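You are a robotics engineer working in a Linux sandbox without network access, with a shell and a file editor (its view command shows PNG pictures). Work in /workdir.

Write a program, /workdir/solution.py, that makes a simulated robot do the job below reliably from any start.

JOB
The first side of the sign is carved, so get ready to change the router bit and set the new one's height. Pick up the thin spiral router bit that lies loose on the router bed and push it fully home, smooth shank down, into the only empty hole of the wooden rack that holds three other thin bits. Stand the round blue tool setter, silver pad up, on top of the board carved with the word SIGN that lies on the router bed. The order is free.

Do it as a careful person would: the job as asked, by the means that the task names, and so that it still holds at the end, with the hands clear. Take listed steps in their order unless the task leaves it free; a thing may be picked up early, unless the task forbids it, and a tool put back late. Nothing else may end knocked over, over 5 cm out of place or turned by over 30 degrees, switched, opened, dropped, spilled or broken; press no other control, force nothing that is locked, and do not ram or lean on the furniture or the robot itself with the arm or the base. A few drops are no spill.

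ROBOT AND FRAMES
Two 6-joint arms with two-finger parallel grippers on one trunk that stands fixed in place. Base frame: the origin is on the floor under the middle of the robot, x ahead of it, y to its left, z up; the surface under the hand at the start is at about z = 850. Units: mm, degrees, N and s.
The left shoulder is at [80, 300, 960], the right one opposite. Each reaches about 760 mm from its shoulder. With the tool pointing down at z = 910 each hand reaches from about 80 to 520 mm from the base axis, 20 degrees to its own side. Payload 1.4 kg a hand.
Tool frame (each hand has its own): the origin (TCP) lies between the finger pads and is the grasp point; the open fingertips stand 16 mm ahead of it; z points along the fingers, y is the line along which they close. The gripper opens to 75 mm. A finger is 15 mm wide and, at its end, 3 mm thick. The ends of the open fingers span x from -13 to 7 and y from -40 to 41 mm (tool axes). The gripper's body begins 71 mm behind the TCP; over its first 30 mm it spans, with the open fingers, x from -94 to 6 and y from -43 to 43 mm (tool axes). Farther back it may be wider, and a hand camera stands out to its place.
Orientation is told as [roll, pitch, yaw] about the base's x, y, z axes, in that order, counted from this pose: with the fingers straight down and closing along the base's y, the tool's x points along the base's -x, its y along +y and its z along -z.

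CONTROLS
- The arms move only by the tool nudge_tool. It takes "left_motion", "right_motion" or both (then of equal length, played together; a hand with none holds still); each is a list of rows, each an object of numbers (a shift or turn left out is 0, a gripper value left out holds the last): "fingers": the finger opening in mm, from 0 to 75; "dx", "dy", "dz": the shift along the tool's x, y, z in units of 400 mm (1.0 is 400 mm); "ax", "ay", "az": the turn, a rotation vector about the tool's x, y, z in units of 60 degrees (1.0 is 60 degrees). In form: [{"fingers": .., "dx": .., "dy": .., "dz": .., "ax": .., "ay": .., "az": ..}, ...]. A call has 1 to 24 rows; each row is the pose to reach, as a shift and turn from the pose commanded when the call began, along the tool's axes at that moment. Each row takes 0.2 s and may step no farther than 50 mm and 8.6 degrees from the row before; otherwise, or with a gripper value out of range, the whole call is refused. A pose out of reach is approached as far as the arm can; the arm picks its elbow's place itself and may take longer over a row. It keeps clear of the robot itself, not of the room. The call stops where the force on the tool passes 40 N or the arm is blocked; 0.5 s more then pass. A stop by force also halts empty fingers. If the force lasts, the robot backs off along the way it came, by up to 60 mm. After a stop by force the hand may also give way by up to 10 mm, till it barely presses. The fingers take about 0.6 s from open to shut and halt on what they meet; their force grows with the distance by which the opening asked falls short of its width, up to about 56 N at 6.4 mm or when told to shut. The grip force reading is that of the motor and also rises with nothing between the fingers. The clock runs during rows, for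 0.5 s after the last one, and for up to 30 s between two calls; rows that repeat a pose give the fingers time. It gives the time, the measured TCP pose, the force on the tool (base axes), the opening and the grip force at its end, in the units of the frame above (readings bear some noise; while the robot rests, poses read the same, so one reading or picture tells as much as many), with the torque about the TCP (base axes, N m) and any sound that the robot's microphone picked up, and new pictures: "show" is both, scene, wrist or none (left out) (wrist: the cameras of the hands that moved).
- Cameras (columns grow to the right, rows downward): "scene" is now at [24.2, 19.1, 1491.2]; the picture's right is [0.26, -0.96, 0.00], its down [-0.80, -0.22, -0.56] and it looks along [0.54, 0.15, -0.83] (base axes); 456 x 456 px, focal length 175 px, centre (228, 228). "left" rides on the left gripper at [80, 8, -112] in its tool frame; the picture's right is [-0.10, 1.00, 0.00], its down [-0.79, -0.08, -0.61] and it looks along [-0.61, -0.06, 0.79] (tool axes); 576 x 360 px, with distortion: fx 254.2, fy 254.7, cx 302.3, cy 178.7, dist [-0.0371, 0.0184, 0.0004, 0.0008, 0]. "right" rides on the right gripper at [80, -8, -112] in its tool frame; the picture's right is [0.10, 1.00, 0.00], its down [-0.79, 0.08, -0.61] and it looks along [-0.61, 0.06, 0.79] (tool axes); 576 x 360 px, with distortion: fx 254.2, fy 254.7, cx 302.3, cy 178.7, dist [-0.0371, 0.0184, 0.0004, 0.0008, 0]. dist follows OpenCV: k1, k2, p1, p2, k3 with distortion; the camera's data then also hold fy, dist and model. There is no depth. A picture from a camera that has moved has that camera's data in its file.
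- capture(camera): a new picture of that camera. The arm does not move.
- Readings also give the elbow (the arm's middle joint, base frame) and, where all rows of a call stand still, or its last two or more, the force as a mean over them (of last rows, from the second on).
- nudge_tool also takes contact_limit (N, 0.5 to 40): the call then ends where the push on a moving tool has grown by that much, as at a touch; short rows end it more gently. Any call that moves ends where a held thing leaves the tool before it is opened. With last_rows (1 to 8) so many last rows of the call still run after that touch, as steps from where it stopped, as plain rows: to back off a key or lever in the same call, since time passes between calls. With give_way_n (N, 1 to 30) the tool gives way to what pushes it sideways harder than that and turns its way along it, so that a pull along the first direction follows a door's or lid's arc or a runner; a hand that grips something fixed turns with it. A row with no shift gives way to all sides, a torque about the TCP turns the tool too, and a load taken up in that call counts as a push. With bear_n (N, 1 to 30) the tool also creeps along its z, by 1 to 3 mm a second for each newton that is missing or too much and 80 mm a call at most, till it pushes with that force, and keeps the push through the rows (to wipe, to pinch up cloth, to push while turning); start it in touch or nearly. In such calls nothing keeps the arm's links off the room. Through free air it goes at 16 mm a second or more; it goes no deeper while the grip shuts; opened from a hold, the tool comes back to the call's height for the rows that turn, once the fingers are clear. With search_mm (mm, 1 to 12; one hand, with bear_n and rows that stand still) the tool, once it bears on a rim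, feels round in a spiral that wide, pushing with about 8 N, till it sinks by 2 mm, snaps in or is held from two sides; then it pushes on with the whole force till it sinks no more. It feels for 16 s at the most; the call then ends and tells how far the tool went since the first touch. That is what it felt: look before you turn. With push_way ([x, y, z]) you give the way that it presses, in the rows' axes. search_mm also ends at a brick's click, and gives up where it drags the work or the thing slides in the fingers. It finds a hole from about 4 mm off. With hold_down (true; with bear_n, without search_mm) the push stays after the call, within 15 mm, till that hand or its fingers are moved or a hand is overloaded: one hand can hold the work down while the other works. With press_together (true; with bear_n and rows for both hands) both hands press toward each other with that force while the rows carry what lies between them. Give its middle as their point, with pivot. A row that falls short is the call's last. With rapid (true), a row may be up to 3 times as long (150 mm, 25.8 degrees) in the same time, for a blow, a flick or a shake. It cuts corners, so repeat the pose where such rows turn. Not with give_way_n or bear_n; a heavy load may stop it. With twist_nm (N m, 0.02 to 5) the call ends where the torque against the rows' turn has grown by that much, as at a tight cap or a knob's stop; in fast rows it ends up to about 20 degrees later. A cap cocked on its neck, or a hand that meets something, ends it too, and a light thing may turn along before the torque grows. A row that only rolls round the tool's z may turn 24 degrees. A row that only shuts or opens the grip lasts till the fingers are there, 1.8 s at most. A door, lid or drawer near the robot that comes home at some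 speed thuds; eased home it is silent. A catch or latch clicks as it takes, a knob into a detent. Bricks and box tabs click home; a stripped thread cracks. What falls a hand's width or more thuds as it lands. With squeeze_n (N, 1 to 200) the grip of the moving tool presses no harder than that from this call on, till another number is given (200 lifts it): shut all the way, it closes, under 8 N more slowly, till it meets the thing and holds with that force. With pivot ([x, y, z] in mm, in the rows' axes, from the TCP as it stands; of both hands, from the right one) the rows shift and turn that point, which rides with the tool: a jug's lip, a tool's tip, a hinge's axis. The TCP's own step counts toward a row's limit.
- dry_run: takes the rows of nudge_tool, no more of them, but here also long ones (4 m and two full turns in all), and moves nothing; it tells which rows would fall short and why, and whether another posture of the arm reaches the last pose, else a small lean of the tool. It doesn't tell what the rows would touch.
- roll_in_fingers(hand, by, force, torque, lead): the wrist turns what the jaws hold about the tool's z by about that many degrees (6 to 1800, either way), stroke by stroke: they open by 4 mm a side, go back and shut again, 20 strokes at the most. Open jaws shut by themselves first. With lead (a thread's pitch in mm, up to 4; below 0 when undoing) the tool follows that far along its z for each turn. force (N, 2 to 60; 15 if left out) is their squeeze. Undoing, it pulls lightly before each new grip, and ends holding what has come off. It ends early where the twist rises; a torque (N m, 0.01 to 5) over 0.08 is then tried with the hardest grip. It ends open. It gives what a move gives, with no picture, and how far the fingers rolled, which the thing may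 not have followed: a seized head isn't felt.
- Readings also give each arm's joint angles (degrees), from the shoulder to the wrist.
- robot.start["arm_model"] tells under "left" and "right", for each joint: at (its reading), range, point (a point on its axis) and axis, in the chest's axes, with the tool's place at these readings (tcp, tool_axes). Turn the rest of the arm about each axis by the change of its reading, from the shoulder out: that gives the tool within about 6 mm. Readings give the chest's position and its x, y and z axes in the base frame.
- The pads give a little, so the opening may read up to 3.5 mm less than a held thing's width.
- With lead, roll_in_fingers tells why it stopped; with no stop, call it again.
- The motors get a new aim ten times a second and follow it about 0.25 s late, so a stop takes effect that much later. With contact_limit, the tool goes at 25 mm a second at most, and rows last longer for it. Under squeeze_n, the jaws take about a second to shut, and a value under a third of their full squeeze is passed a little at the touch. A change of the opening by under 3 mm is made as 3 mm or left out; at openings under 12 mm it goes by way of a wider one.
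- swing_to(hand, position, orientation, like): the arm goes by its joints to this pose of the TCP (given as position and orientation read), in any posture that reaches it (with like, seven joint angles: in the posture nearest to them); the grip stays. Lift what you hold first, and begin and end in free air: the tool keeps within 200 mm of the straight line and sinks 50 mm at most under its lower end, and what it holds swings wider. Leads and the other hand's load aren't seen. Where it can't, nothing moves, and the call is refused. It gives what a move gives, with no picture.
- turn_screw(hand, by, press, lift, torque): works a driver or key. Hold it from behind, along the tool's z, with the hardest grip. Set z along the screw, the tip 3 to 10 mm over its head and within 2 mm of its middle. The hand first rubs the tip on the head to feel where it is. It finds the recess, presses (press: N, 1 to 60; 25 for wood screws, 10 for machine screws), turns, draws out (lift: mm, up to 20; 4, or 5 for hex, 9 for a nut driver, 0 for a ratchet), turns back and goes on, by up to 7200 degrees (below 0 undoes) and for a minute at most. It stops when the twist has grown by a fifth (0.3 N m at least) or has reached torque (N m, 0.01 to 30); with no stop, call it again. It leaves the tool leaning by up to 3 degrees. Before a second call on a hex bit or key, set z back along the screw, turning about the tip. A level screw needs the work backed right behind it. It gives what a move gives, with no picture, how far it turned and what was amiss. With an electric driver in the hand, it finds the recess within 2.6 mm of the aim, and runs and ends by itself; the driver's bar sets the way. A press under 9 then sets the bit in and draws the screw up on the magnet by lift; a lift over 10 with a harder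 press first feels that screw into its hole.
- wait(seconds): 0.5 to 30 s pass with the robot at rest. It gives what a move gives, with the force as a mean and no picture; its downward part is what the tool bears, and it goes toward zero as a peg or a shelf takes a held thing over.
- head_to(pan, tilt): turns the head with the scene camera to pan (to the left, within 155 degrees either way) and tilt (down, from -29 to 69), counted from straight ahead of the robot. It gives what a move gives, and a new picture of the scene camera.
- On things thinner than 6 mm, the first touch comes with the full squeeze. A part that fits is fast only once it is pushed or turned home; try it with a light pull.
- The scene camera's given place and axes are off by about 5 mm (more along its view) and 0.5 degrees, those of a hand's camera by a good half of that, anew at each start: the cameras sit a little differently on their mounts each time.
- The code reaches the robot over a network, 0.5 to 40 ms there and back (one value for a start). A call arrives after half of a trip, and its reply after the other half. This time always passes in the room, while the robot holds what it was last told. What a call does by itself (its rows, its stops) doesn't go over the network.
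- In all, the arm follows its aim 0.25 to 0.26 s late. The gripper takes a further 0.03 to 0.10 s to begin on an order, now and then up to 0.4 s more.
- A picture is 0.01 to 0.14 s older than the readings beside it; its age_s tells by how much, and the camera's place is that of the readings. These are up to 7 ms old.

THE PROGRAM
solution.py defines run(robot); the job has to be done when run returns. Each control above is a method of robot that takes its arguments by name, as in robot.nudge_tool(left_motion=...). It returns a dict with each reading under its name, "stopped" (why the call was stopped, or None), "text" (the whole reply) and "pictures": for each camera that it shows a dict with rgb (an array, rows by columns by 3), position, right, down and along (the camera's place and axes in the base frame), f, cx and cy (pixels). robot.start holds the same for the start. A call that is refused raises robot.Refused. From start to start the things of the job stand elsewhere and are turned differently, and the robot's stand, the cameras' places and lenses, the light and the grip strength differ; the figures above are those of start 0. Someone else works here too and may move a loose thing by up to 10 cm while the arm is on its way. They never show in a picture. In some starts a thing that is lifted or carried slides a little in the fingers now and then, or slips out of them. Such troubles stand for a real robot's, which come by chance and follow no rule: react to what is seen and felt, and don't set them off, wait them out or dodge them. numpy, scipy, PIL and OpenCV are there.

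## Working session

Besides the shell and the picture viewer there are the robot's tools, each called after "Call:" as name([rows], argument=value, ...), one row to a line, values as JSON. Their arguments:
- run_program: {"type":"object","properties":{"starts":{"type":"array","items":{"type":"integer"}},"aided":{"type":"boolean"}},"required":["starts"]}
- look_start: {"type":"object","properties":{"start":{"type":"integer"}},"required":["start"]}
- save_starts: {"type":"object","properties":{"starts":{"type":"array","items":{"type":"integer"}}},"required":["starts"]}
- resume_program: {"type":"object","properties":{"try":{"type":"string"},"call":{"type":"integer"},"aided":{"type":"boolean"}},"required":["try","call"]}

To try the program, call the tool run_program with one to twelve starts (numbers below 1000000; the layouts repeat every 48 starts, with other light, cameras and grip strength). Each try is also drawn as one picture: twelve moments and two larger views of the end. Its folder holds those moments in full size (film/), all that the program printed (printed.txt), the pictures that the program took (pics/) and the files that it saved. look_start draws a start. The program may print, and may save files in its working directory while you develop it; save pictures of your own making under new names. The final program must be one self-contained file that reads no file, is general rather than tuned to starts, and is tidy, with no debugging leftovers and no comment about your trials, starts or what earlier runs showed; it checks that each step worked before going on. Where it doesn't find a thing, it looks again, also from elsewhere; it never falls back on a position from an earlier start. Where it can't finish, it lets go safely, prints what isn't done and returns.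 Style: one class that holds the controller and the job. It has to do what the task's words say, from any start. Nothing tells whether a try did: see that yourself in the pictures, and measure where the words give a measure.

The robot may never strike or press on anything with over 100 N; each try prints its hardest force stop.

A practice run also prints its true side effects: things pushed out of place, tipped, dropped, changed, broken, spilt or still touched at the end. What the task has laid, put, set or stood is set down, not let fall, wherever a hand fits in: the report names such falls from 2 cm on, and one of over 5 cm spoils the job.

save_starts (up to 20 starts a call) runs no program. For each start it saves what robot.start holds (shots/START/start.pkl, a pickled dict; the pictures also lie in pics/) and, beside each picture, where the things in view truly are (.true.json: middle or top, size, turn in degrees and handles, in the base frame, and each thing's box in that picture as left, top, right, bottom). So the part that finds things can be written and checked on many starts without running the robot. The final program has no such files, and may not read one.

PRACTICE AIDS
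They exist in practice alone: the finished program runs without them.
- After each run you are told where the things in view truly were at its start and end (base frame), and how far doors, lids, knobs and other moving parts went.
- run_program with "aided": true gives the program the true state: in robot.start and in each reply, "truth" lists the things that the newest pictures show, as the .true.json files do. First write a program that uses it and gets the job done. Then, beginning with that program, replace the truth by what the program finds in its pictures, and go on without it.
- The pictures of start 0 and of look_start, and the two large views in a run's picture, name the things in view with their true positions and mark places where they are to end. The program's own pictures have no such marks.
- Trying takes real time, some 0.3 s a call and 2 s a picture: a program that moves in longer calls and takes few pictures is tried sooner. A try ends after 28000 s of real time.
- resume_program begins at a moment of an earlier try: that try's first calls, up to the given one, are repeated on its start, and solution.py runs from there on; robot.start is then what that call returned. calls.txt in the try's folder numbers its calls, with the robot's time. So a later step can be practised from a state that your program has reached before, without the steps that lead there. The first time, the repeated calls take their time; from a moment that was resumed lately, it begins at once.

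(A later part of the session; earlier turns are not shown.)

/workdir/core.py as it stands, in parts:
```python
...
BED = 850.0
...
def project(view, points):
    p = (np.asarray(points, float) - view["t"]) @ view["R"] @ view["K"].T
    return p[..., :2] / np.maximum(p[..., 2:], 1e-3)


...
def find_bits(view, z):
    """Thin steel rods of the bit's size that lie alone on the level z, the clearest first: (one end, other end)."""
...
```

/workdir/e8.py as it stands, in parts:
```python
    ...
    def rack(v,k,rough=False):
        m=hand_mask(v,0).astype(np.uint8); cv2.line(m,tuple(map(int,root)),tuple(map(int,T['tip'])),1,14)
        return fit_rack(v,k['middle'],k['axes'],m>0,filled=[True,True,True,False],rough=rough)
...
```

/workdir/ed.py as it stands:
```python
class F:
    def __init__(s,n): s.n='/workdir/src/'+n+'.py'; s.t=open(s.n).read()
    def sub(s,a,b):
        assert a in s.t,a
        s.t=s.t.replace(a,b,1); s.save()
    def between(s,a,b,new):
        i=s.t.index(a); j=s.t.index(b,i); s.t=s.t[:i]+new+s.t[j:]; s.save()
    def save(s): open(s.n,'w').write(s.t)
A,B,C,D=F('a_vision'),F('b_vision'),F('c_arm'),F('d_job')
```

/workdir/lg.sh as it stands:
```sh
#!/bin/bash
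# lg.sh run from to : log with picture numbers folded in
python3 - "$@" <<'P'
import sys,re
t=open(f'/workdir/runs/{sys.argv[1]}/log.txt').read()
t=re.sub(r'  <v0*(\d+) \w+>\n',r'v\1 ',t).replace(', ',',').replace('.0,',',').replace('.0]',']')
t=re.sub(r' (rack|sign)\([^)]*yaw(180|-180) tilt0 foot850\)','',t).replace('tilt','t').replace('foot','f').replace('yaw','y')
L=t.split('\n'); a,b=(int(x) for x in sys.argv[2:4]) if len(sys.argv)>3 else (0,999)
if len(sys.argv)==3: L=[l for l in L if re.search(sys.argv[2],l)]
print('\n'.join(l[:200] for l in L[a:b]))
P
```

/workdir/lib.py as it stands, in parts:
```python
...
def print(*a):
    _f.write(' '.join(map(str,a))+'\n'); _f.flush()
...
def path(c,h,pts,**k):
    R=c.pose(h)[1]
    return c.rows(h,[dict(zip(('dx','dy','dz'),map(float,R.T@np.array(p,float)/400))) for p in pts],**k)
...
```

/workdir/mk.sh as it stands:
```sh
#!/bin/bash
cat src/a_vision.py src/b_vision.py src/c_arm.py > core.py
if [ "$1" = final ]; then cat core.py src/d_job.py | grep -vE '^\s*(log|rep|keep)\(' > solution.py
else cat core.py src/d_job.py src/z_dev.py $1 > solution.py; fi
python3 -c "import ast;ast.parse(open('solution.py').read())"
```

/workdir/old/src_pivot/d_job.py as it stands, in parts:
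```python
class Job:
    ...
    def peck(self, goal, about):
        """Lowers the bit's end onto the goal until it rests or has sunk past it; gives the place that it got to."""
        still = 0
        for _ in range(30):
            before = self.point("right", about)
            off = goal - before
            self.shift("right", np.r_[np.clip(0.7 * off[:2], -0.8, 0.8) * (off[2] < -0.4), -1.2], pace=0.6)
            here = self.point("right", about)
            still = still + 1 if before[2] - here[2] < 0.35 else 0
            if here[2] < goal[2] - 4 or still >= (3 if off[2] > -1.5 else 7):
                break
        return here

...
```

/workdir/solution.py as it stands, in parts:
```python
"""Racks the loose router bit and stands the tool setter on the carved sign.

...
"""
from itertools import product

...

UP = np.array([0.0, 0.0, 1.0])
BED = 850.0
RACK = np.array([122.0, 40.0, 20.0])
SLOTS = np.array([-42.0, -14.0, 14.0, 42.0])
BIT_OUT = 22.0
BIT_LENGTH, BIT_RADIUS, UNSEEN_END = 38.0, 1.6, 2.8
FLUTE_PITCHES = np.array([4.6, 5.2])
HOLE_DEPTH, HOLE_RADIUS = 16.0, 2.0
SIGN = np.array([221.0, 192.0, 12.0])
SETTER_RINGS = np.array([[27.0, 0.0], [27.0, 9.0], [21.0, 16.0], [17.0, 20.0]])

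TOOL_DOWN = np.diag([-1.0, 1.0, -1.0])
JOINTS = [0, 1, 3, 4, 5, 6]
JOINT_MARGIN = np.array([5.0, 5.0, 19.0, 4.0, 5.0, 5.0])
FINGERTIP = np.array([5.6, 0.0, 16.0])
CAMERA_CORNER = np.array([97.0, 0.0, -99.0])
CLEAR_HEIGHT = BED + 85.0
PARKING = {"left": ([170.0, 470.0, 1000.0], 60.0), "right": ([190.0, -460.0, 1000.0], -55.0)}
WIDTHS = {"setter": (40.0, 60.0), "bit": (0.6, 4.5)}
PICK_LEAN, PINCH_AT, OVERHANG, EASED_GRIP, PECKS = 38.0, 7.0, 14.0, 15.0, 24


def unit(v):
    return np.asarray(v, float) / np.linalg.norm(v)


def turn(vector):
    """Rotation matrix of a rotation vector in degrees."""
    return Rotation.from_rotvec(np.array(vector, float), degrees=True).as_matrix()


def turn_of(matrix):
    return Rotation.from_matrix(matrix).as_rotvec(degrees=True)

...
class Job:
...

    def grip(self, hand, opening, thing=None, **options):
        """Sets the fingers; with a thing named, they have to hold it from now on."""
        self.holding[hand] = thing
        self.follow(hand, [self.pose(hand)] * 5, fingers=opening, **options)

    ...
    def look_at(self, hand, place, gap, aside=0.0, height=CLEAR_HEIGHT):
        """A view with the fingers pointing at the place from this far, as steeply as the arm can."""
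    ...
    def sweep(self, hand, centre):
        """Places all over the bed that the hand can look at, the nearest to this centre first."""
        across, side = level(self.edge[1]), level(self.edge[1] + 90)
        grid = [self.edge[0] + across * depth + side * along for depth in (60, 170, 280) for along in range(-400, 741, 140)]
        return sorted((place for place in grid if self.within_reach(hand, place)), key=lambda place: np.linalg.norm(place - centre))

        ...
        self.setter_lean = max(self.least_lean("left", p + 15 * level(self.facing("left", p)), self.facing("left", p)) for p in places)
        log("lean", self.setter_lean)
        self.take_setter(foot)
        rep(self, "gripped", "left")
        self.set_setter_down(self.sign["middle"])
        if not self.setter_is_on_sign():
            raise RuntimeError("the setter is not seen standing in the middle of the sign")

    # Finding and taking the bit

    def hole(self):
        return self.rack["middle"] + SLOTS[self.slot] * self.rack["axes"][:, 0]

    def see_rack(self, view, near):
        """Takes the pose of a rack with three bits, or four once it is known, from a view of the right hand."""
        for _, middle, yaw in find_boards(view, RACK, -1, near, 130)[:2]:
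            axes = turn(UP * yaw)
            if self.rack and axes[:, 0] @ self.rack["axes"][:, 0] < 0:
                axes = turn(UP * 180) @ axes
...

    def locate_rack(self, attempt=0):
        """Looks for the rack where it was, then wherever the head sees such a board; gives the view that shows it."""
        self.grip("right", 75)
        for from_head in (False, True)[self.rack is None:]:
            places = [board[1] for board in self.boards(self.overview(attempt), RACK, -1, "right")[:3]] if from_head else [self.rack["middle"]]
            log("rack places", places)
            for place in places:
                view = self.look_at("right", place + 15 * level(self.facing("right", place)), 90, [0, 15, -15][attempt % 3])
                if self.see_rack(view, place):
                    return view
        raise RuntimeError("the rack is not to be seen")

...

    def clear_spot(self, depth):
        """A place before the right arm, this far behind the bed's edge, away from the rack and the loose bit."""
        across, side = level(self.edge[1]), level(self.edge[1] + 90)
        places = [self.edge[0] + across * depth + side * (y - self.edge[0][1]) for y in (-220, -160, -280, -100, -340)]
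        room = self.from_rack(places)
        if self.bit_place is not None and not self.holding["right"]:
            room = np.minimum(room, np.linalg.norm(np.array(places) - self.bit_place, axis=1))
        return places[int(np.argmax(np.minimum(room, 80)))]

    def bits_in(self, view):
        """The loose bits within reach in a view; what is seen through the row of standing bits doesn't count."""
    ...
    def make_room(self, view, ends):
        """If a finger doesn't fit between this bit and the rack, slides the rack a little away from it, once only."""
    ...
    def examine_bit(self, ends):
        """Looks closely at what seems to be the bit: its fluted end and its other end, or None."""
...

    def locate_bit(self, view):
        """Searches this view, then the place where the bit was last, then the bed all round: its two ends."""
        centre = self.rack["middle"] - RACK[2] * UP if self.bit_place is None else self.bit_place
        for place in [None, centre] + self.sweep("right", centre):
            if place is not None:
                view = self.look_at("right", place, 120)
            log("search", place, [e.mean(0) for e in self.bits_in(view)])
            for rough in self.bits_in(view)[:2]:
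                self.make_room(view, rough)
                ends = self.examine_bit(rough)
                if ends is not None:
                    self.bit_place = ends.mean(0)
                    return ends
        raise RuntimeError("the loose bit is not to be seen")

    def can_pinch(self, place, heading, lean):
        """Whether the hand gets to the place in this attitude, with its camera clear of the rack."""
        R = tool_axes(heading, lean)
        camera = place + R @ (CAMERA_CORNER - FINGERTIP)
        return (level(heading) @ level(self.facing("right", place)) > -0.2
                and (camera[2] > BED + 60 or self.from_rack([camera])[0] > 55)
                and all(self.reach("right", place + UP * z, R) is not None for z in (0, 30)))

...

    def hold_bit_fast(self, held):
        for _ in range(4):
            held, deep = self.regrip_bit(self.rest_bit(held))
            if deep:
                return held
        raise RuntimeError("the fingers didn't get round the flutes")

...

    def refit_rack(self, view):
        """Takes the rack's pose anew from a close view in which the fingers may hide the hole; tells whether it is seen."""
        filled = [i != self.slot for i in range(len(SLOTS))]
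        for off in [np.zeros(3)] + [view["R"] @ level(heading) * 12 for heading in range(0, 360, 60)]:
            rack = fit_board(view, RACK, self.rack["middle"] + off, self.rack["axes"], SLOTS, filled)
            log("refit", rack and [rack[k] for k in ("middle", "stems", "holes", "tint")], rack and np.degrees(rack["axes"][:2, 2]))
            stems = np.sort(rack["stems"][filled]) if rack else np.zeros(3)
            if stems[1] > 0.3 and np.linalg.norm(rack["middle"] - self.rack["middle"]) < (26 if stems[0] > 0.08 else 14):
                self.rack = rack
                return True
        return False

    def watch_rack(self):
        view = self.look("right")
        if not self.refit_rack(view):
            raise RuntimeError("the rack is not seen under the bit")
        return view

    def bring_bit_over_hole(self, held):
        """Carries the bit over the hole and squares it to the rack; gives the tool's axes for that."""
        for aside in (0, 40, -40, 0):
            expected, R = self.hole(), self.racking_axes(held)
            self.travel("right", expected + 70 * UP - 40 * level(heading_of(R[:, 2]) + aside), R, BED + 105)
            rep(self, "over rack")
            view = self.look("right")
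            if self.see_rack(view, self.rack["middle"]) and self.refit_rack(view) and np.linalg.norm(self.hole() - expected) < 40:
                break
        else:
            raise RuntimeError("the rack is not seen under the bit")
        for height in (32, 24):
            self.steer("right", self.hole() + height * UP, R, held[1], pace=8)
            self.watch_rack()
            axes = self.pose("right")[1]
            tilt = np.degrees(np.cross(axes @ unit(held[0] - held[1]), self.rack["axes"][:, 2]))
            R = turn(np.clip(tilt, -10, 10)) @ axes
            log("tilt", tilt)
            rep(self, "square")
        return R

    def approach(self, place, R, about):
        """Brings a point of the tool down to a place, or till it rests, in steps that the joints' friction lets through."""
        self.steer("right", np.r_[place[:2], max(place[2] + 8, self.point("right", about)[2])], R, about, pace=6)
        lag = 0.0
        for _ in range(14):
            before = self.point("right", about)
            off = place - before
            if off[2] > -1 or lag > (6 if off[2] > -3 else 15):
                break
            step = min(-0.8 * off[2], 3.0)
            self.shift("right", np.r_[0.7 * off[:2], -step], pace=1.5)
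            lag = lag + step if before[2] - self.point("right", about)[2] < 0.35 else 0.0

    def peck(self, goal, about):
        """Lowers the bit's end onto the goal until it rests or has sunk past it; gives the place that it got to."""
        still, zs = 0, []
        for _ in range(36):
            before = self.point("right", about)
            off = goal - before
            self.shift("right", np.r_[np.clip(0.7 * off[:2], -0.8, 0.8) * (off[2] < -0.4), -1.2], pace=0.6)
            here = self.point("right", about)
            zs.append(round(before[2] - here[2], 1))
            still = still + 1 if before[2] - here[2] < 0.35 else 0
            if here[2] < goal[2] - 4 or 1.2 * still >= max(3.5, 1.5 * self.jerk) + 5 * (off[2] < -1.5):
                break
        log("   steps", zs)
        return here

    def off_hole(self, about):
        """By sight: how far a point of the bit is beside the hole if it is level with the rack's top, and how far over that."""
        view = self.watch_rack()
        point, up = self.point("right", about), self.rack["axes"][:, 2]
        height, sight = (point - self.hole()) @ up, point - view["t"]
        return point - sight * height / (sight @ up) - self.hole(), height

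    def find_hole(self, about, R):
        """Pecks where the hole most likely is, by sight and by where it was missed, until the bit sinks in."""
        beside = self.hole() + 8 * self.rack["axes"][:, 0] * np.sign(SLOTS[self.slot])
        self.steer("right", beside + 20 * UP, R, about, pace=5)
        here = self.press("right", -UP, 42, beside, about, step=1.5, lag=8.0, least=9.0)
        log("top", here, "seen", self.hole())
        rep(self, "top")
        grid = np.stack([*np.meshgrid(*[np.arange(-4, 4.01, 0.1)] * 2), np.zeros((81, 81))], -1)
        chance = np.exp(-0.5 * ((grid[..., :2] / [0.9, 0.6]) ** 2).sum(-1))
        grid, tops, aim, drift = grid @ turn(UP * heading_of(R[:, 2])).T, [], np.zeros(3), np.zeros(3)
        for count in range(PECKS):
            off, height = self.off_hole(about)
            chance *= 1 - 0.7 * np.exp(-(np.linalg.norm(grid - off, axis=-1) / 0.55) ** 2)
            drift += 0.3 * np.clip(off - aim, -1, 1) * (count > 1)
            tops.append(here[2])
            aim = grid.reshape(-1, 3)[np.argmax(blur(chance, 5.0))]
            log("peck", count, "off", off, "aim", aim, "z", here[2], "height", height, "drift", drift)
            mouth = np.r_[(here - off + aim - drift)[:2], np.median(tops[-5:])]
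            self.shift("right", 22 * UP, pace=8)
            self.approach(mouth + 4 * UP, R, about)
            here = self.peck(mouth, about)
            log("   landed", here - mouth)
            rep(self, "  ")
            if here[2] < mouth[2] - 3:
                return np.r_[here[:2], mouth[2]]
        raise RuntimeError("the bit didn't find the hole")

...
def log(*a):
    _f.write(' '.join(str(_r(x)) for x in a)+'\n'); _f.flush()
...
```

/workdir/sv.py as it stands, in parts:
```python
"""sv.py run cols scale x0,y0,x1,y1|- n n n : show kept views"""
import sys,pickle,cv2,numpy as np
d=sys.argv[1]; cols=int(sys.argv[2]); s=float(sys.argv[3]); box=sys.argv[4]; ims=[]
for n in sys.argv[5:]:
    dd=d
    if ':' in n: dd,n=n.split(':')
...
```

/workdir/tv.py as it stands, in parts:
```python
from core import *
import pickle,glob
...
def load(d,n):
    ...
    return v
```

Call:
run_program(starts=[30,25,43], aided=true)

```text
start 30: the program ran to its end; ended at 500 s after 461 calls; force stops 0; side effects: bit rack was pushed out of place; picture: runs/046_start30/film.png
truly, at the start (base frame, mm): spiral router bit middle [469.0, -180.0, 852.0], turned 90.0 degrees; front bit rack hole top [480.0, -278.0, 854.0], turned 180.0 degrees; tool setter middle [504.0, 187.0, 858.0], turned -14.0 degrees; carved sign middle [449.0, 417.0, 856.0], turned 49.0 degrees; engraving router bit middle [480.0, -306.0, 873.0], turned 180.0 degrees; bit rack middle [480.0, -320.0, 860.0], turned 180.0 degrees; ball-nose router bit middle [480.0, -334.0, 873.0], turned 180.0 degrees; tool setter pad middle [504.0, 187.0, 868.0], slid to -0.0 (shut 0.0, open 3.0); forward jog key middle [620.0, -453.0, 903.0], slid to -0.0 (shut 0.0, open 3.0); left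 jog key middle [645.0, -426.0, 903.0], slid to -0.0 (shut 0.0, open 3.0); locating pin middle [610.0, -125.0, 876.0], turned -90.0 degrees; collet spanner middle [673.0, -348.0, 852.0], turned 0.0 degrees; hold-down clamp middle [661.0, 171.0, 860.0], turned 91.0 degrees; down jog key middle [616.0, -508.0, 903.0], slid to -0.0 (shut 0.0, open 3.0); locating pin middle [640.0, -125.0, 876.0], turned -90.0 degrees; right jog key middle [645.0, -480.0, 903.0], slid to -0.0 (shut 0.0, open 3.0)
truly, at the end (base frame, mm): spiral router bit middle [462.0, -220.0, 873.0], turned -118.0 degrees; front bit rack hole top [461.0, -220.0, 854.0], turned -170.0 degrees; tool setter middle [504.0, 187.0, 858.0], turned -14.0 degrees; carved sign middle [449.0, 417.0, 856.0], turned 49.0 degrees; engraving router bit middle [466.0, -248.0, 873.0], turned -170.0 degrees; ball-nose router bit middle [471.0, -275.0, 873.0], turned -170.0 degrees; fine router bit middle [476.0, -303.0, 873.0], turned -169.0 degrees; bit rack middle [469.0, -262.0, 860.0], turned -170.0 degrees; locating pin middle [640.0, -125.0, 876.0], turned -90.0 degrees; left jog key middle [645.0, -426.0, 903.0], slid to -0.0 (shut 0.0, open 3.0); forward jog key middle [620.0, -453.0, 903.0], slid to -0.0 (shut 0.0, open 3.0); pin block middle [655.0, -125.0, 860.0], turned -90.0 degrees; locating pin middle [670.0, -125.0, 876.0], turned -90.0 degrees; collet spanner middle [673.0, -348.0, 852.0], turned 0.0 degrees; back jog key middle [670.0, -453.0, 903.0], slid to -0.0 (shut 0.0, open 3.0); locating pin middle [700.0, -125.0, 876.0], turned -90.0 degrees
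truly, parts that move: tool setter pad slides from 0 (shut) to 3 (open) mm: -0 at the start, -0 to -0 on the way, -0 at the end; forward jog key slides from 0 (shut) to 3 (open) mm: -0 at the start, -0 to -0 on the way, -0 at the end; left jog key slides from 0 (shut) to 3 (open) mm: -0 at the start, -0 to -0 on the way, -0 at the end; down jog key slides from 0 (shut) to 3 (open) mm: -0 at the start, -0 to -0 on the way, -0 at the end; right jog key slides from 0 (shut) to 3 (open) mm: -0 at the start, -0 to -0 on the way, -0 at the end; home key slides from 0 (shut) to 3 (open) mm: -0 at the start, -0 to -0 on the way, -0 at the end; up jog key slides from 0 (shut) to 3 (open) mm: -0 at the start, -0 to -0 on the way, -0 at the end; program dial turns from 0 (shut) to 180 (open) degrees: 180 at the start, 180 to 180 on the way, 180 at the end

start 25: the program ran to its end; ended at 328 s after 276 calls; force stops 0; side effects: none; picture: runs/046_start25/film.png
truly, at the start (base frame, mm): spiral router bit middle [419.0, -130.0, 852.0], turned 90.0 degrees; front bit rack hole top [430.0, -228.0, 854.0], turned 180.0 degrees; tool setter middle [507.0, 122.0, 858.0], turned 124.0 degrees; carved sign middle [397.0, 431.0, 856.0], turned -154.0 degrees; fine router bit middle [430.0, -312.0, 873.0], turned 180.0 degrees; ball-nose router bit middle [430.0, -284.0, 873.0], turned 180.0 degrees; bit rack middle [430.0, -270.0, 860.0], turned 180.0 degrees; engraving router bit middle [430.0, -256.0, 873.0], turned 180.0 degrees; tool setter pad middle [507.0, 122.0, 868.0], slid to -0.0 (shut 0.0, open 3.0); hold-down clamp middle [611.0, 221.0, 860.0], turned 91.0 degrees; collet spanner middle [623.0, -298.0, 852.0], turned 0.0 degrees; down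 jog key middle [566.0, -458.0, 903.0], slid to -0.0 (shut 0.0, open 3.0); right jog key middle [595.0, -430.0, 903.0], slid to -0.0 (shut 0.0, open 3.0); up jog key middle [622.0, -458.0, 903.0], slid to -0.0 (shut 0.0, open 3.0); locating pin middle [560.0, -75.0, 876.0], turned -90.0 degrees; program dial middle [585.0, -515.0, 909.0], turned to 180.0 degrees (shut 0.0, open 180.0)
truly, at the end (base frame, mm): spiral router bit middle [433.0, -191.0, 873.0], turned -71.0 degrees; front bit rack hole top [433.0, -191.0, 854.0], turned 179.0 degrees; tool setter middle [507.0, 122.0, 858.0], turned 124.0 degrees; carved sign middle [397.0, 431.0, 856.0], turned -154.0 degrees; engraving router bit middle [432.0, -219.0, 873.0], turned 179.0 degrees; ball-nose router bit middle [432.0, -247.0, 873.0], turned 179.0 degrees; fine router bit middle [431.0, -276.0, 873.0], turned -159.0 degrees; bit rack middle [432.0, -233.0, 860.0], turned 179.0 degrees; forward jog key middle [570.0, -403.0, 903.0], slid to -0.0 (shut 0.0, open 3.0); left jog key middle [595.0, -376.0, 903.0], slid to -0.0 (shut 0.0, open 3.0); locating pin middle [590.0, -75.0, 876.0], turned -90.0 degrees; collet spanner middle [623.0, -298.0, 852.0], turned 0.0 degrees; right jog key middle [595.0, -430.0, 903.0], slid to -0.0 (shut 0.0, open 3.0); back jog key middle [620.0, -403.0, 903.0], slid to -0.0 (shut 0.0, open 3.0); down jog key middle [566.0, -458.0, 903.0], slid to -0.0 (shut 0.0, open 3.0); pin block middle [605.0, -75.0, 860.0], turned -90.0 degrees
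truly, parts that move: tool setter pad slides from 0 (shut) to 3 (open) mm: -0 at the start, -0 to -0 on the way, -0 at the end; down jog key slides from 0 (shut) to 3 (open) mm: -0 at the start, -0 to -0 on the way, -0 at the end; right jog key slides from 0 (shut) to 3 (open) mm: -0 at the start, -0 to -0 on the way, -0 at the end; up jog key slides from 0 (shut) to 3 (open) mm: -0 at the start, -0 to -0 on the way, -0 at the end; program dial turns from 0 (shut) to 180 (open) degrees: 180 at the start, 180 to 180 on the way, 180 at the end; forward jog key slides from 0 (shut) to 3 (open) mm: -0 at the start, -0 to -0 on the way, -0 at the end; left jog key slides from 0 (shut) to 3 (open) mm: -0 at the start, -0 to -0 on the way, -0 at the end; power switch turns from 0 (shut) to 90 (open) degrees: 0 at the start, 0 to 0 on the way, 0 at the end

start 43: the program ran to its end; ended at 921 s after 827 calls; force stops 0; side effects: none; picture: runs/046_start43/film.png
truly, at the start (base frame, mm): front bit rack hole top [580.0, -278.0, 854.0], turned 180.0 degrees; tool setter middle [483.0, 40.0, 858.0], turned 153.0 degrees; carved sign middle [571.0, 333.0, 856.0], turned 121.0 degrees; bit rack middle [580.0, -320.0, 860.0], turned 180.0 degrees; tool setter pad middle [483.0, 40.0, 868.0], slid to -0.0 (shut 0.0, open 3.0); locating pin middle [710.0, -125.0, 876.0], turned -90.0 degrees; collet spanner middle [773.0, -348.0, 852.0], turned 0.0 degrees; locating pin middle [740.0, -125.0, 876.0], turned -90.0 degrees; wing nut middle [759.0, 171.0, 876.0], turned -90.0 degrees; hold-down clamp middle [761.0, 171.0, 860.0], turned 91.0 degrees; pin block middle [755.0, -125.0, 860.0], turned -90.0 degrees; locating pin middle [770.0, -125.0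, 876.0], turned -90.0 degrees; home key middle [799.0, -453.0, 903.0], slid to -0.0 (shut 0.0, open 3.0)
truly, at the end (base frame, mm): spiral router bit middle [576.0, -238.0, 873.0], turned 97.0 degrees; front bit rack hole top [575.0, -238.0, 854.0], turned -177.0 degrees; tool setter middle [483.0, 40.0, 858.0], turned 153.0 degrees; carved sign middle [571.0, 333.0, 856.0], turned 121.0 degrees; engraving router bit middle [577.0, -266.0, 873.0], turned -177.0 degrees; ball-nose router bit middle [579.0, -294.0, 873.0], turned -177.0 degrees; bit rack middle [578.0, -280.0, 860.0], turned -177.0 degrees; fine router bit middle [580.0, -321.0, 873.0], turned -176.0 degrees; locating pin middle [710.0, -125.0, 876.0], turned -90.0 degrees; locating pin middle [740.0, -125.0, 876.0], turned -90.0 degrees; collet spanner middle [773.0, -348.0, 852.0], turned 0.0 degrees; pin block middle [755.0, -125.0, 860.0], turned -90.0 degrees; locating pin middle [770.0, -125.0, 876.0], turned -90.0 degrees; down jog key middle [716.0, -508.0, 903.0], slid to -0.0 (shut 0.0, open 3.0); tool setter pad middle [483.0, 40.0, 868.0], slid to -0.0 (shut 0.0, open 3.0); locating pin middle [800.0, -125.0, 876.0], turned -90.0 degrees
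truly, parts that move: tool setter pad slides from 0 (shut) to 3 (open) mm: -0 at the start, -0 to -0 on the way, -0 at the end; home key slides from 0 (shut) to 3 (open) mm: -0 at the start, -0 to -0 on the way, -0 at the end; down jog key slides from 0 (shut) to 3 (open) mm: -0 at the start, -0 to -0 on the way, -0 at the end; program dial turns from 0 (shut) to 180 (open) degrees: 180 at the start, 180 to 180 on the way, 180 at the end; pause key slides from 0 (shut) to 3 (open) mm: -0 at the start, -0 to -0 on the way, -0 at the end; power switch turns from 0 (shut) to 90 (open) degrees: 0 at the start, 0 to 0 on the way, 0 at the end; start key slides from 0 (shut) to 3 (open) mm: -0 at the start, -0 to -0 on the way, -0 at the end; forward jog key slides from 0 (shut) to 3 (open) mm: -0 at the start, -0 to -0 on the way, -0 at the end
```

```bash
cd /workdir && for s in 30 25 43; do echo == $s; ./lg.sh 046_start$s 'CASE|room|beside|slid rack|after slid|sideways|missed|plain|TROUBLE|laid|pinch off' | sed -E 's/\[-?[0-9.]+,-?[0-9.]+,-?[0-9.]+\] w [0-9.]+//' | cut -c1-130 | head -34; done; python3 sm.py 046 | cut -c1-700 | grep start43
```

```text
== 30
v3 CASE 40.0
 [64s] beside ft [495.3,-391.2,861.2]   bit(469,-180,852 y90 t90 f850)
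 [81s] slid rack ft [495,-334,862.8]   bit(469,-180,852 y90 t90 f850) rack(476,-273,860 y-175 t0 f850)
 [90s] after sliding ft [493,-270.9,963.4]   bit(469,-180,852 y90 t90 f850) rack(475,-272,860 y-176 t0 f850)
CASE 31.0
 [120s] beside ft [494.8,-338,861.7]   bit(469,-180,852 y90 t90 f850) rack(475,-272,860 y-176 t0 f850)
 [133s] slid rack ft [492.9,-292.3,862.1]   bit(468,-173,851 y98 t90 f849) rack(470,-235,860 y-172 t0 f850)
 [142s] after sliding ft [484.7,-228.1,960.9]   bit(468,-172,851 y98 t90 f849) rack(470,-235,860 y-172 t0 f850)
room 20.201
 [215s] beside ft [468.8,-143.8,862.1]   bit(468,-172,851 y98 t90 f849) rack(470,-235,860 y-172 t0 f850)
 [227s] slid rack ft [475.5,-183.9,863.8]   bit(468,-172,851 y98 t90 f849) rack(472,-257,860 y-174 t0 f850)
 [236s] after sliding ft [482,-249.1,959.7]   bit(468,-172,851 y98 t90 f849) rack(472,-257,860 y-174 t0 f850)
v21 sideways [0.7,-7.4,-30.6]
pinch off [-20.9,-2.6,1.64] length 37.914
pinch off [2.4,0.72,1.65] length 38.166
pinch off [-0.32,-0.53,1.6] length 38.11
== 25
v3 CASE 40.0
 [56s] beside ft [429.2,-346.6,883.6]   bit(419,-130,852 y90 t90 f850)
 [72s] slid rack ft [431.8,-293,884.6]   bit(419,-130,852 y90 t90 f850)
 [80s] after sliding ft [441.5,-225.2,960.5]   bit(419,-130,852 y90 t90 f850)
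CASE 71.0
 [107s] beside ft [427.9,-336.6,883]   bit(419,-130,852 y90 t90 f850)
 [132s] slid rack ft [432.3,-252.7,881.7]   bit(419,-130,852 y90 t90 f850)
 [141s] after sliding ft [440.8,-185.6,959.3]   bit(419,-130,852 y90 t90 f850)
room 60.806
room 59.918
v11 sideways [-2.3,-3.2,-31]
pinch off [-1.36,-1.72,1.65] length 37.871
== 43
v3 CASE 40.0
 [66s] beside ft [585.8,-404.7,862.4]   bit(569,-180,852 y90 t90 f850)
 [83s] slid rack ft [585.1,-351.3,864.6]   bit(569,-180,852 y90 t90 f850)
 [93s] after sliding ft [566,-284.8,959.7]   bit(569,-180,852 y90 t90 f850)
CASE 47.0
 [131s] beside ft [586.7,-371.5,864.2]   bit(569,-180,852 y90 t90 f850)
 [150s] slid rack ft [585.7,-310.4,866.3]   bit(569,-180,852 y90 t90 f850) rack(579,-249,860 y-179 t0 f850)
 [160s] after sliding ft [565.3,-245.8,961.6]   bit(569,-180,852 y90 t90 f850) rack(579,-248,860 y-179 t0 f850)
TROUBLE the loose bit is not to be seen
TROUBLE the loose bit is not to be seen
room 25.171
 [339s] beside ft [581,-172.4,861.1]   bit(577,-99,851 y-106 t90 f849) rack(579,-248,860 y-179 t0 f850)
 [353s] slid rack ft [583.5,-211.8,865.9]   bit(577,-99,851 y-106 t90 f849) rack(580,-276,860 y-179 t0 f850)
 [363s] after sliding ft [567.7,-276.5,953.9]   bit(577,-99,851 y-106 t90 f849) rack(580,-276,860 y-179 t0 f850)
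v49 sideways [0.07,-3.22,-23.64]
pinch off [-4.55,-1.42,1.65] length 37.917
pinch off [-0.51,0.1,1.62] length 37.768
046_start43 !!the loose bit is not to be seen | !!the loose bit is not to be seen | p | p | rest 9.9/14 h1.6/2 | rest 15.2/18 h5.5/5 | rest 13.5/16 h3.5/4 | oh 17.2/16 tail -12.4,0.5 | oh 16.8/16 tail -6.3,6.2 | slid -0.1,-0.9 | oh 16.3/16 tail -4.0,7.1 | slid -0.1,-0.2 | IN#20 at -0.9,-0.8 h0.6 | d16.9 (0.3,-0.3) | height 23.0 | [919s] [576, -238, 873, 97, 180] [578, -280, -177]
```

```bash
cd /workdir && ./lg.sh 046_start43 'search|close look|flutes|TROUBLE|room|trouble' | cut -c1-150 | head -48
```

```text
search None [[686.4,-64.2,851.6]]
v10 close look []
v11 search [584.4,-247.7,851.5] []
v12 search [580.3,-216.9,850] []
v13 search [582.8,-356.8,850] []
v14 search [690.3,-215,850] []
v15 search [470.3,-218.8,850] []
v16 search [692.7,-354.9,850] []
v17 search [472.8,-358.8,850] []
v18 search [577.9,-76.9,850] []
v19 search [687.9,-75,850] []
v20 search [467.9,-78.8,850] []
v21 search [585.2,-496.8,850] []
v22 search [695.2,-494.9,850] []
v23 search [475.2,-498.7,850] []
v24 search [575.4,63.1,850] []
v25 search [465.4,61.2,850] []
v26 search [463,201.1,850] []
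TROUBLE the loose bit is not to be seen
 [232s] trouble ft [422,149.4,946.2] [0.2,-32.7,52.5] w 0.0  bit(569,-180,852 y90 t90 f850) rack(579,-248,860 y-179 t0 f850)
search None []
v28 search [586.1,-250.2,853] []
v29 search [580.3,-216.9,850] []
v30 search [582.8,-356.8,850] []
v31 search [690.3,-215,850] []
v32 search [470.3,-218.8,850] []
v33 search [692.7,-354.9,850] []
v34 search [472.8,-358.8,850] []
v35 search [577.9,-76.9,850] []
v36 search [687.9,-75,850] []
v37 search [467.9,-78.8,850] []
v38 search [585.2,-496.8,850] []
v39 search [695.2,-494.9,850] []
v40 search [475.2,-498.7,850] []
v41 search [575.4,63.1,850] []
v42 search [465.4,61.2,850] []
v43 search [463,201.1,850] []
TROUBLE the loose bit is not to be seen
 [290s] trouble ft [423.2,149.3,949.3] [-0.2,-33,52.6] w 0.0  bit(569,-180,852 y90 t90 f850) rack(579,-248,860 y-179 t0 f850)
search None [[573.8,-184.4,851.6]]
room 25.171
v47 close look [[560.2,-92.7,851.6,597.1,-101,851.6]]
flutes 0.0
v48 close look [[563.3,-86.2,851.6,602.1,-94.6,851.6]]
flutes 1.307
```

```bash
cd /workdir && python3 sv.py 046_start43 4 0.75 - 9 12 15 18 20 24 27 44; cat > /tmp/t.py <<'EOF'
import sys; sys.path.insert(0,'/workdir')
from tv import *
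for n in (9,12,15,18,20,24,27,44):
    v=load('046_start43',n)
    print(n,'find',[x.mean(0).round(0).tolist() for x in find_bits(v,BED)], project(v,np.array([571,-182,851.6])).round())
EOF
python3 /tmp/t.py
```

```text
9 find [[686.0, -64.0, 852.0]] [362.  86.]
12 find [] [340.  62.]
15 find [] [305. 163.]
18 find [] [185.  11.]
20 find [] [159. 103.]
24 find [] [-210. -233.]
27 find [] [377.  77.]
44 find [[574.0, -184.0, 852.0]] [384.  39.]
```

View /workdir/v/a.png

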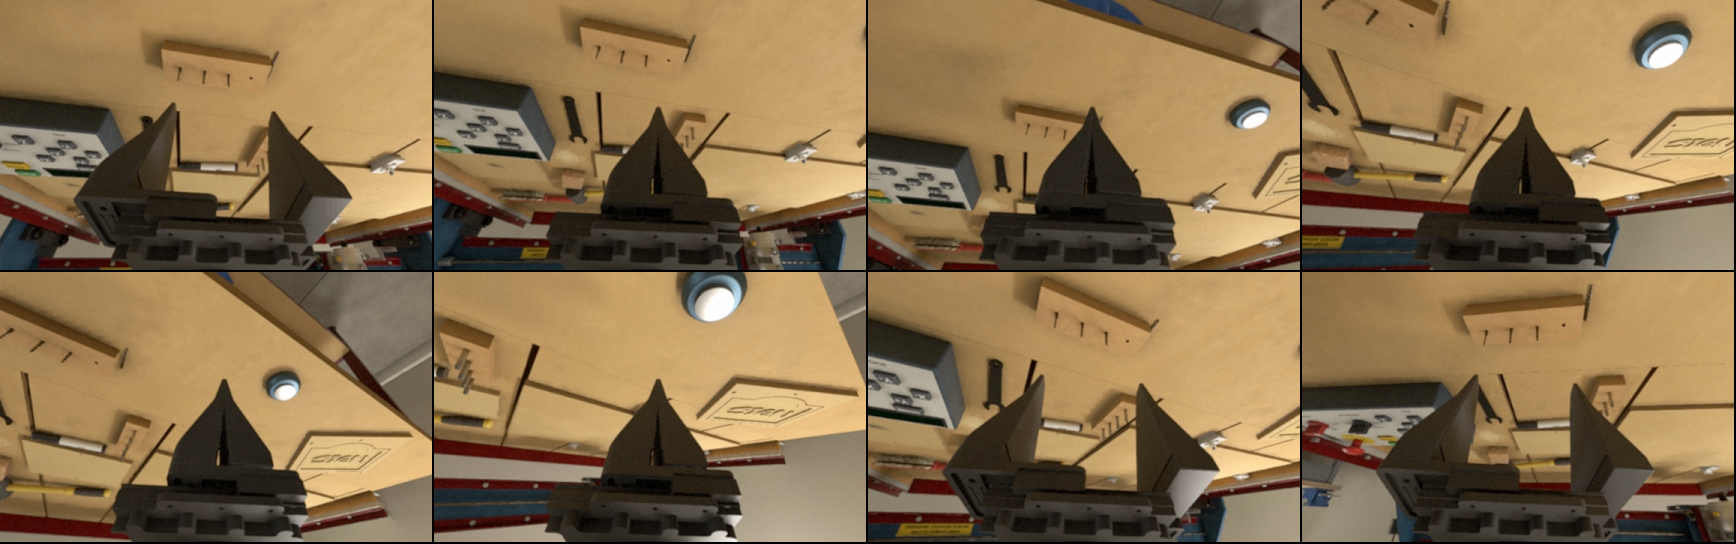

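```bash
cd /workdir && cat > /tmp/e.py <<'EOF'
import sys; sys.path.insert(0,'/workdir')
from ed import *
D.between('''    def locate_bit(self, view):''','''    def can_pinch(''','''    def search_views(self, view):
        """This view, then views of the bit's last place, of the rack's free end from both sides, and of the bed all round."""
        centre = self.rack["middle"] - RACK[2] * UP if self.bit_place is None else self.bit_place
        yield view
        yield self.look_at("right", centre, 120)
        for aside in (-30, 30):
            yield self.look_at("right", self.hole(), 75, aside)
        for place in self.sweep("right", centre):
            yield self.look_at("right", place, 120)

    def locate_bit(self, first_view):
        """Searches for the loose bit: its fluted end and its other end."""
        for view in self.search_views(first_view):
            log("search", [e.mean(0) for e in self.bits_in(view)])
            for rough in self.bits_in(view)[:2]:
                self.make_room(view, rough)
                ends = self.examine_bit(rough)
                if ends is not None:
                    self.bit_place = ends.mean(0)
                    return ends
        raise RuntimeError("the loose bit is not to be seen")

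''')
A.between('"""Racks the loose','from itertools','''"""Stands the tool setter on the carved sign and racks the loose spiral router bit.

The left hand moves the setter. The right hand pinches the bit by its flutes, rests it across the rack's top with the
flutes out over the edge, takes them deep between the fingers, turns the bit upright and feels it into the empty hole.

The arms are soft and their readings are off, so things are placed by sight against the fingertips, and heights are
found by touch. Units are mm and degrees, in the base frame unless said otherwise.
"""
''')
A.between('UP = np.array','def unit(','''UP = np.array([0.0, 0.0, 1.0])

# The things of the job
BED = 850.0  # height of the router bed
SIGN = np.array([221.0, 192.0, 12.0])
SETTER_RINGS = np.array([[27.0, 0.0], [27.0, 9.0], [21.0, 16.0], [17.0, 20.0]])  # radius and height of its steps
RACK = np.array([122.0, 40.0, 20.0])
SLOTS = np.array([-42.0, -14.0, 14.0, 42.0])  # the holes along the rack
HOLE_RADIUS = 2.0
BIT_LENGTH, BIT_RADIUS = 38.0, 1.6
BIT_OUT = 22.0  # how far a bit that is home stands out of the rack
FLUTE_PITCHES = np.array([4.6, 5.2])
UNSEEN_END = 2.8  # how much too short a bit looks along its axis, at a grazing angle
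WIDTHS = {"setter": (40.0, 60.0), "bit": (0.6, 4.5)}  # the openings that tell that a thing is held

# The robot
TOOL_DOWN = np.diag([-1.0, 1.0, -1.0])
JOINTS = [0, 1, 3, 4, 5, 6]
JOINT_MARGIN = np.array([5.0, 5.0, 19.0, 4.0, 5.0, 5.0])
FINGERTIP = np.array([5.6, 0.0, 16.0])  # in the tool's axes
CAMERA_CORNER = np.array([97.0, 0.0, -99.0])
PARKING = {"left": ([170.0, 470.0, 1000.0], 60.0), "right": ([190.0, -460.0, 1000.0], -55.0)}  # place and heading

# The handling
CLEAR_HEIGHT = BED + 85.0
PICK_LEAN = 38.0  # the tool's lean from straight down as it takes the bit
PINCH_AT = 7.0  # from the bit's fluted end
OVERHANG = 14.0  # of the flutes, as the bit rests across the rack
EASED_GRIP = 15.0  # newtons with which the bit can turn in the fingers
PECKS = 24


''')
D.sub('''        still, zs = 0, []
''','''        still = 0
''')
D.sub('''            zs.append(round(before[2] - here[2], 1))
''','')
D.sub('''        log("   steps", zs)
''','')
D.sub('''        """Lowers the bit's end onto the goal until it rests or has sunk past it; gives the place that it got to."""''',
'''        """Lowers a point of the tool gently onto the goal until it rests or has sunk past it; gives where it got to."""''')
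D.sub('''            off, height = self.off_hole(about)
            chance''','''            off = self.off_hole(about)[0]
            chance''')
D.sub('''"z", here[2], "height", height, "drift"''','''"z", here[2], "height", 0, "drift"''')
D.sub('''    def hold_bit_fast(self, held):
''','''    def hold_bit_fast(self, held):
        """Changes the pinch for a deep grip; gives the bit's ends in the tool's axes."""
''')
D.sub('''    def watch_rack(self):
''','''    def watch_rack(self):
        """A view from the right hand, with the rack's pose taken from it."""
''')
# move approach and peck to the moving section
t=D.t; i=t.index('    def approach('); j=t.index('    def off_hole('); block=t[i:j]; t=t[:i]+t[j:]
k=t.index('    def grip('); t=t[:k]+block+t[k:]
i=t.index('    def refit_rack('); j=t.index('    def bring_bit_over_hole('); block=t[i:j]; t=t[:i]+t[j:]
k=t.index('    def locate_rack('); t=t[:k]+block+t[k:]
t=t.replace('    # Finding and taking the bit\n','    # The rack\n').replace('    def clear_spot(','    # Finding and taking the bit\n\n    def clear_spot(')
D.t=t; D.save()
EOF
python3 /tmp/e.py; ./mk.sh final; python3 -m pyflakes solution.py 2>/dev/null; awk 'length>130' solution.py | wc -l; wc -l solution.py; awk '{ if (length>120) c++ } END {print c}' solution.py; sed -n '/def pinch_bit/,/def lay_bit/p;/def rest_bit/,/def racking_axes/p' solution.py
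```

```text
7
1310 solution.py
45
    def pinch_bit(self, ends, at, slack, heading, lean):
        """Grips the bit this far from its fluted end, touching the bed astride it; gives its ends in the tool's axes."""
        R = tool_axes(heading, lean)
        slant = abs(unit(ends[1] - ends[0]) @ R[:, 1])
        room = min(38 + 35 * slant, max(14.0, 2 * self.from_rack(ends).min() - 58))
        aim, relief = lambda: ends[0] + at * unit(ends[1] - ends[0]), 5.0
        for attempt in range(7):
            self.travel("right", aim() + 24 * UP, R, BED + (24 if np.linalg.norm(aim() - self.point("right")) < 45 else 55))
            self.grip("right", room)
            if attempt == 0:
                ends = ends + sideways_to_bit(self.look("right"), ends)
                self.steer("right", aim() + 24 * UP, R, pace=6)
            self.press("right", -UP, 50, aim())
            self.shift("right", relief * UP, pace=3)
            touch = self.point("right")
            ends = gauge_bit(self.look("right"), ends, touch)
            if ends is None:
                break
            off = (aim() - touch) @ turn(UP * heading)
            if abs(off[0]) < slack and abs(off[1]) < 5:
                if self.seize("right", "bit"):
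                    return self.lift_bit(ends - touch)
                self.grip("right", room)
                relief /= 2
        raise RuntimeError("the fingers didn't get astride the bit")

    def lay_bit(self, roll=None):
    def rest_bit(self, held):
        """Lays the bit across the rack's top with its flutes out over the edge; gives the tool's axes for that."""
        for height in (40,) + (16, 2) * 4:
            edge, across, up = self.ledge()
            R = levelling(self.rack).T @ tool_axes(heading_of(across), PICK_LEAN + 2)
            place = edge - OVERHANG * across + height * up
            if height > 30:
                self.travel("right", place - 15 * across, R, BED + 55)
            elif height > 10:
                self.steer("right", place, R, held[0], pace=6)
            else:
                self.approach(place, R, held[0])
            self.watch_rack()
            edge, across, up = self.ledge()
            off = np.array([across, np.cross(up, across), up]) @ (self.point("right", held[0]) - edge)
            if -2.0 < off[0] + OVERHANG < 2.8 and abs(off[1]) < 3.5 and off[2] < 4.6:
                self.grip("right", 20)
                return R
        raise RuntimeError("the bit didn't get onto the rack's edge")

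    def regrip_bit(self, R):
        """Takes the flutes, which stand out over the rack's edge, deep between the fingers, where they can't turn.

        Gives the bit's ends in the tool's axes, and whether they stood out far enough for more than a pinch. The shut
        fingers hide the shank, so its end is measured just before, and again if the hand slides as they shut."""
        overhangs, gap = [], 10.0
        for attempt in range(7):
            view, fingertip = self.look("right"), self.point("right")
            self.refit_rack(view)
            edge, across, up = self.ledge()
            ends = find_resting_bit(view, edge, across, up)
            if ends is not None:
                overhangs.append((edge - ends[0]) @ across)
                tail, depth = (ends[0] - fingertip) @ across, (ends[0] - fingertip) @ up
                deep = -8.5 < tail < 1.2 * depth - 4 and 3.5 < depth < 9.5
                short = np.median(overhangs) < 8.5 and tail < -3 and depth > -0.5 if attempt else overhangs[0] < 10
                gap += 2.0 * (attempt > 0 and depth < 4.5)
                if deep or short:
                    caught = self.seize("right", "bit")
                    if caught and (not deep or abs((self.point("right") - fingertip) @ view["R"][:, 1]) < 0.5):
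                        return self.lift_bit(ends - self.point("right")), deep
                    self.grip("right", 20)
                    if caught:
                        continue
                    gap -= 3.0
            overhang = np.median(overhangs or [OVERHANG])
            before = 2.5 if overhang < 8.5 else np.clip(gap, overhang - 5, overhang + 0.5)
            place = edge - before * across + 0.6 * up
            self.shift("right", 16 * UP, pace=5)
            self.approach(place + 2 * up, R, FINGERTIP)
            self.peck(place, FINGERTIP)
        self.grip("right", 0, "bit", squeeze_n=200)
        raise RuntimeError("the fingers didn't get round the flutes")

    def hold_bit_fast(self, held):
        """Changes the pinch for a deep grip; gives the bit's ends in the tool's axes."""
        for _ in range(4):
            held, deep = self.regrip_bit(self.rest_bit(held))
            if deep:
                return held
        raise RuntimeError("the fingers didn't get round the flutes")

    # Racking the bit

    def racking_axes(self, held):
```

```bash
cd /workdir && rm -rf old/src_47 && cp -r src old/src_47 && ./mk.sh
```

```text
(no output)
```

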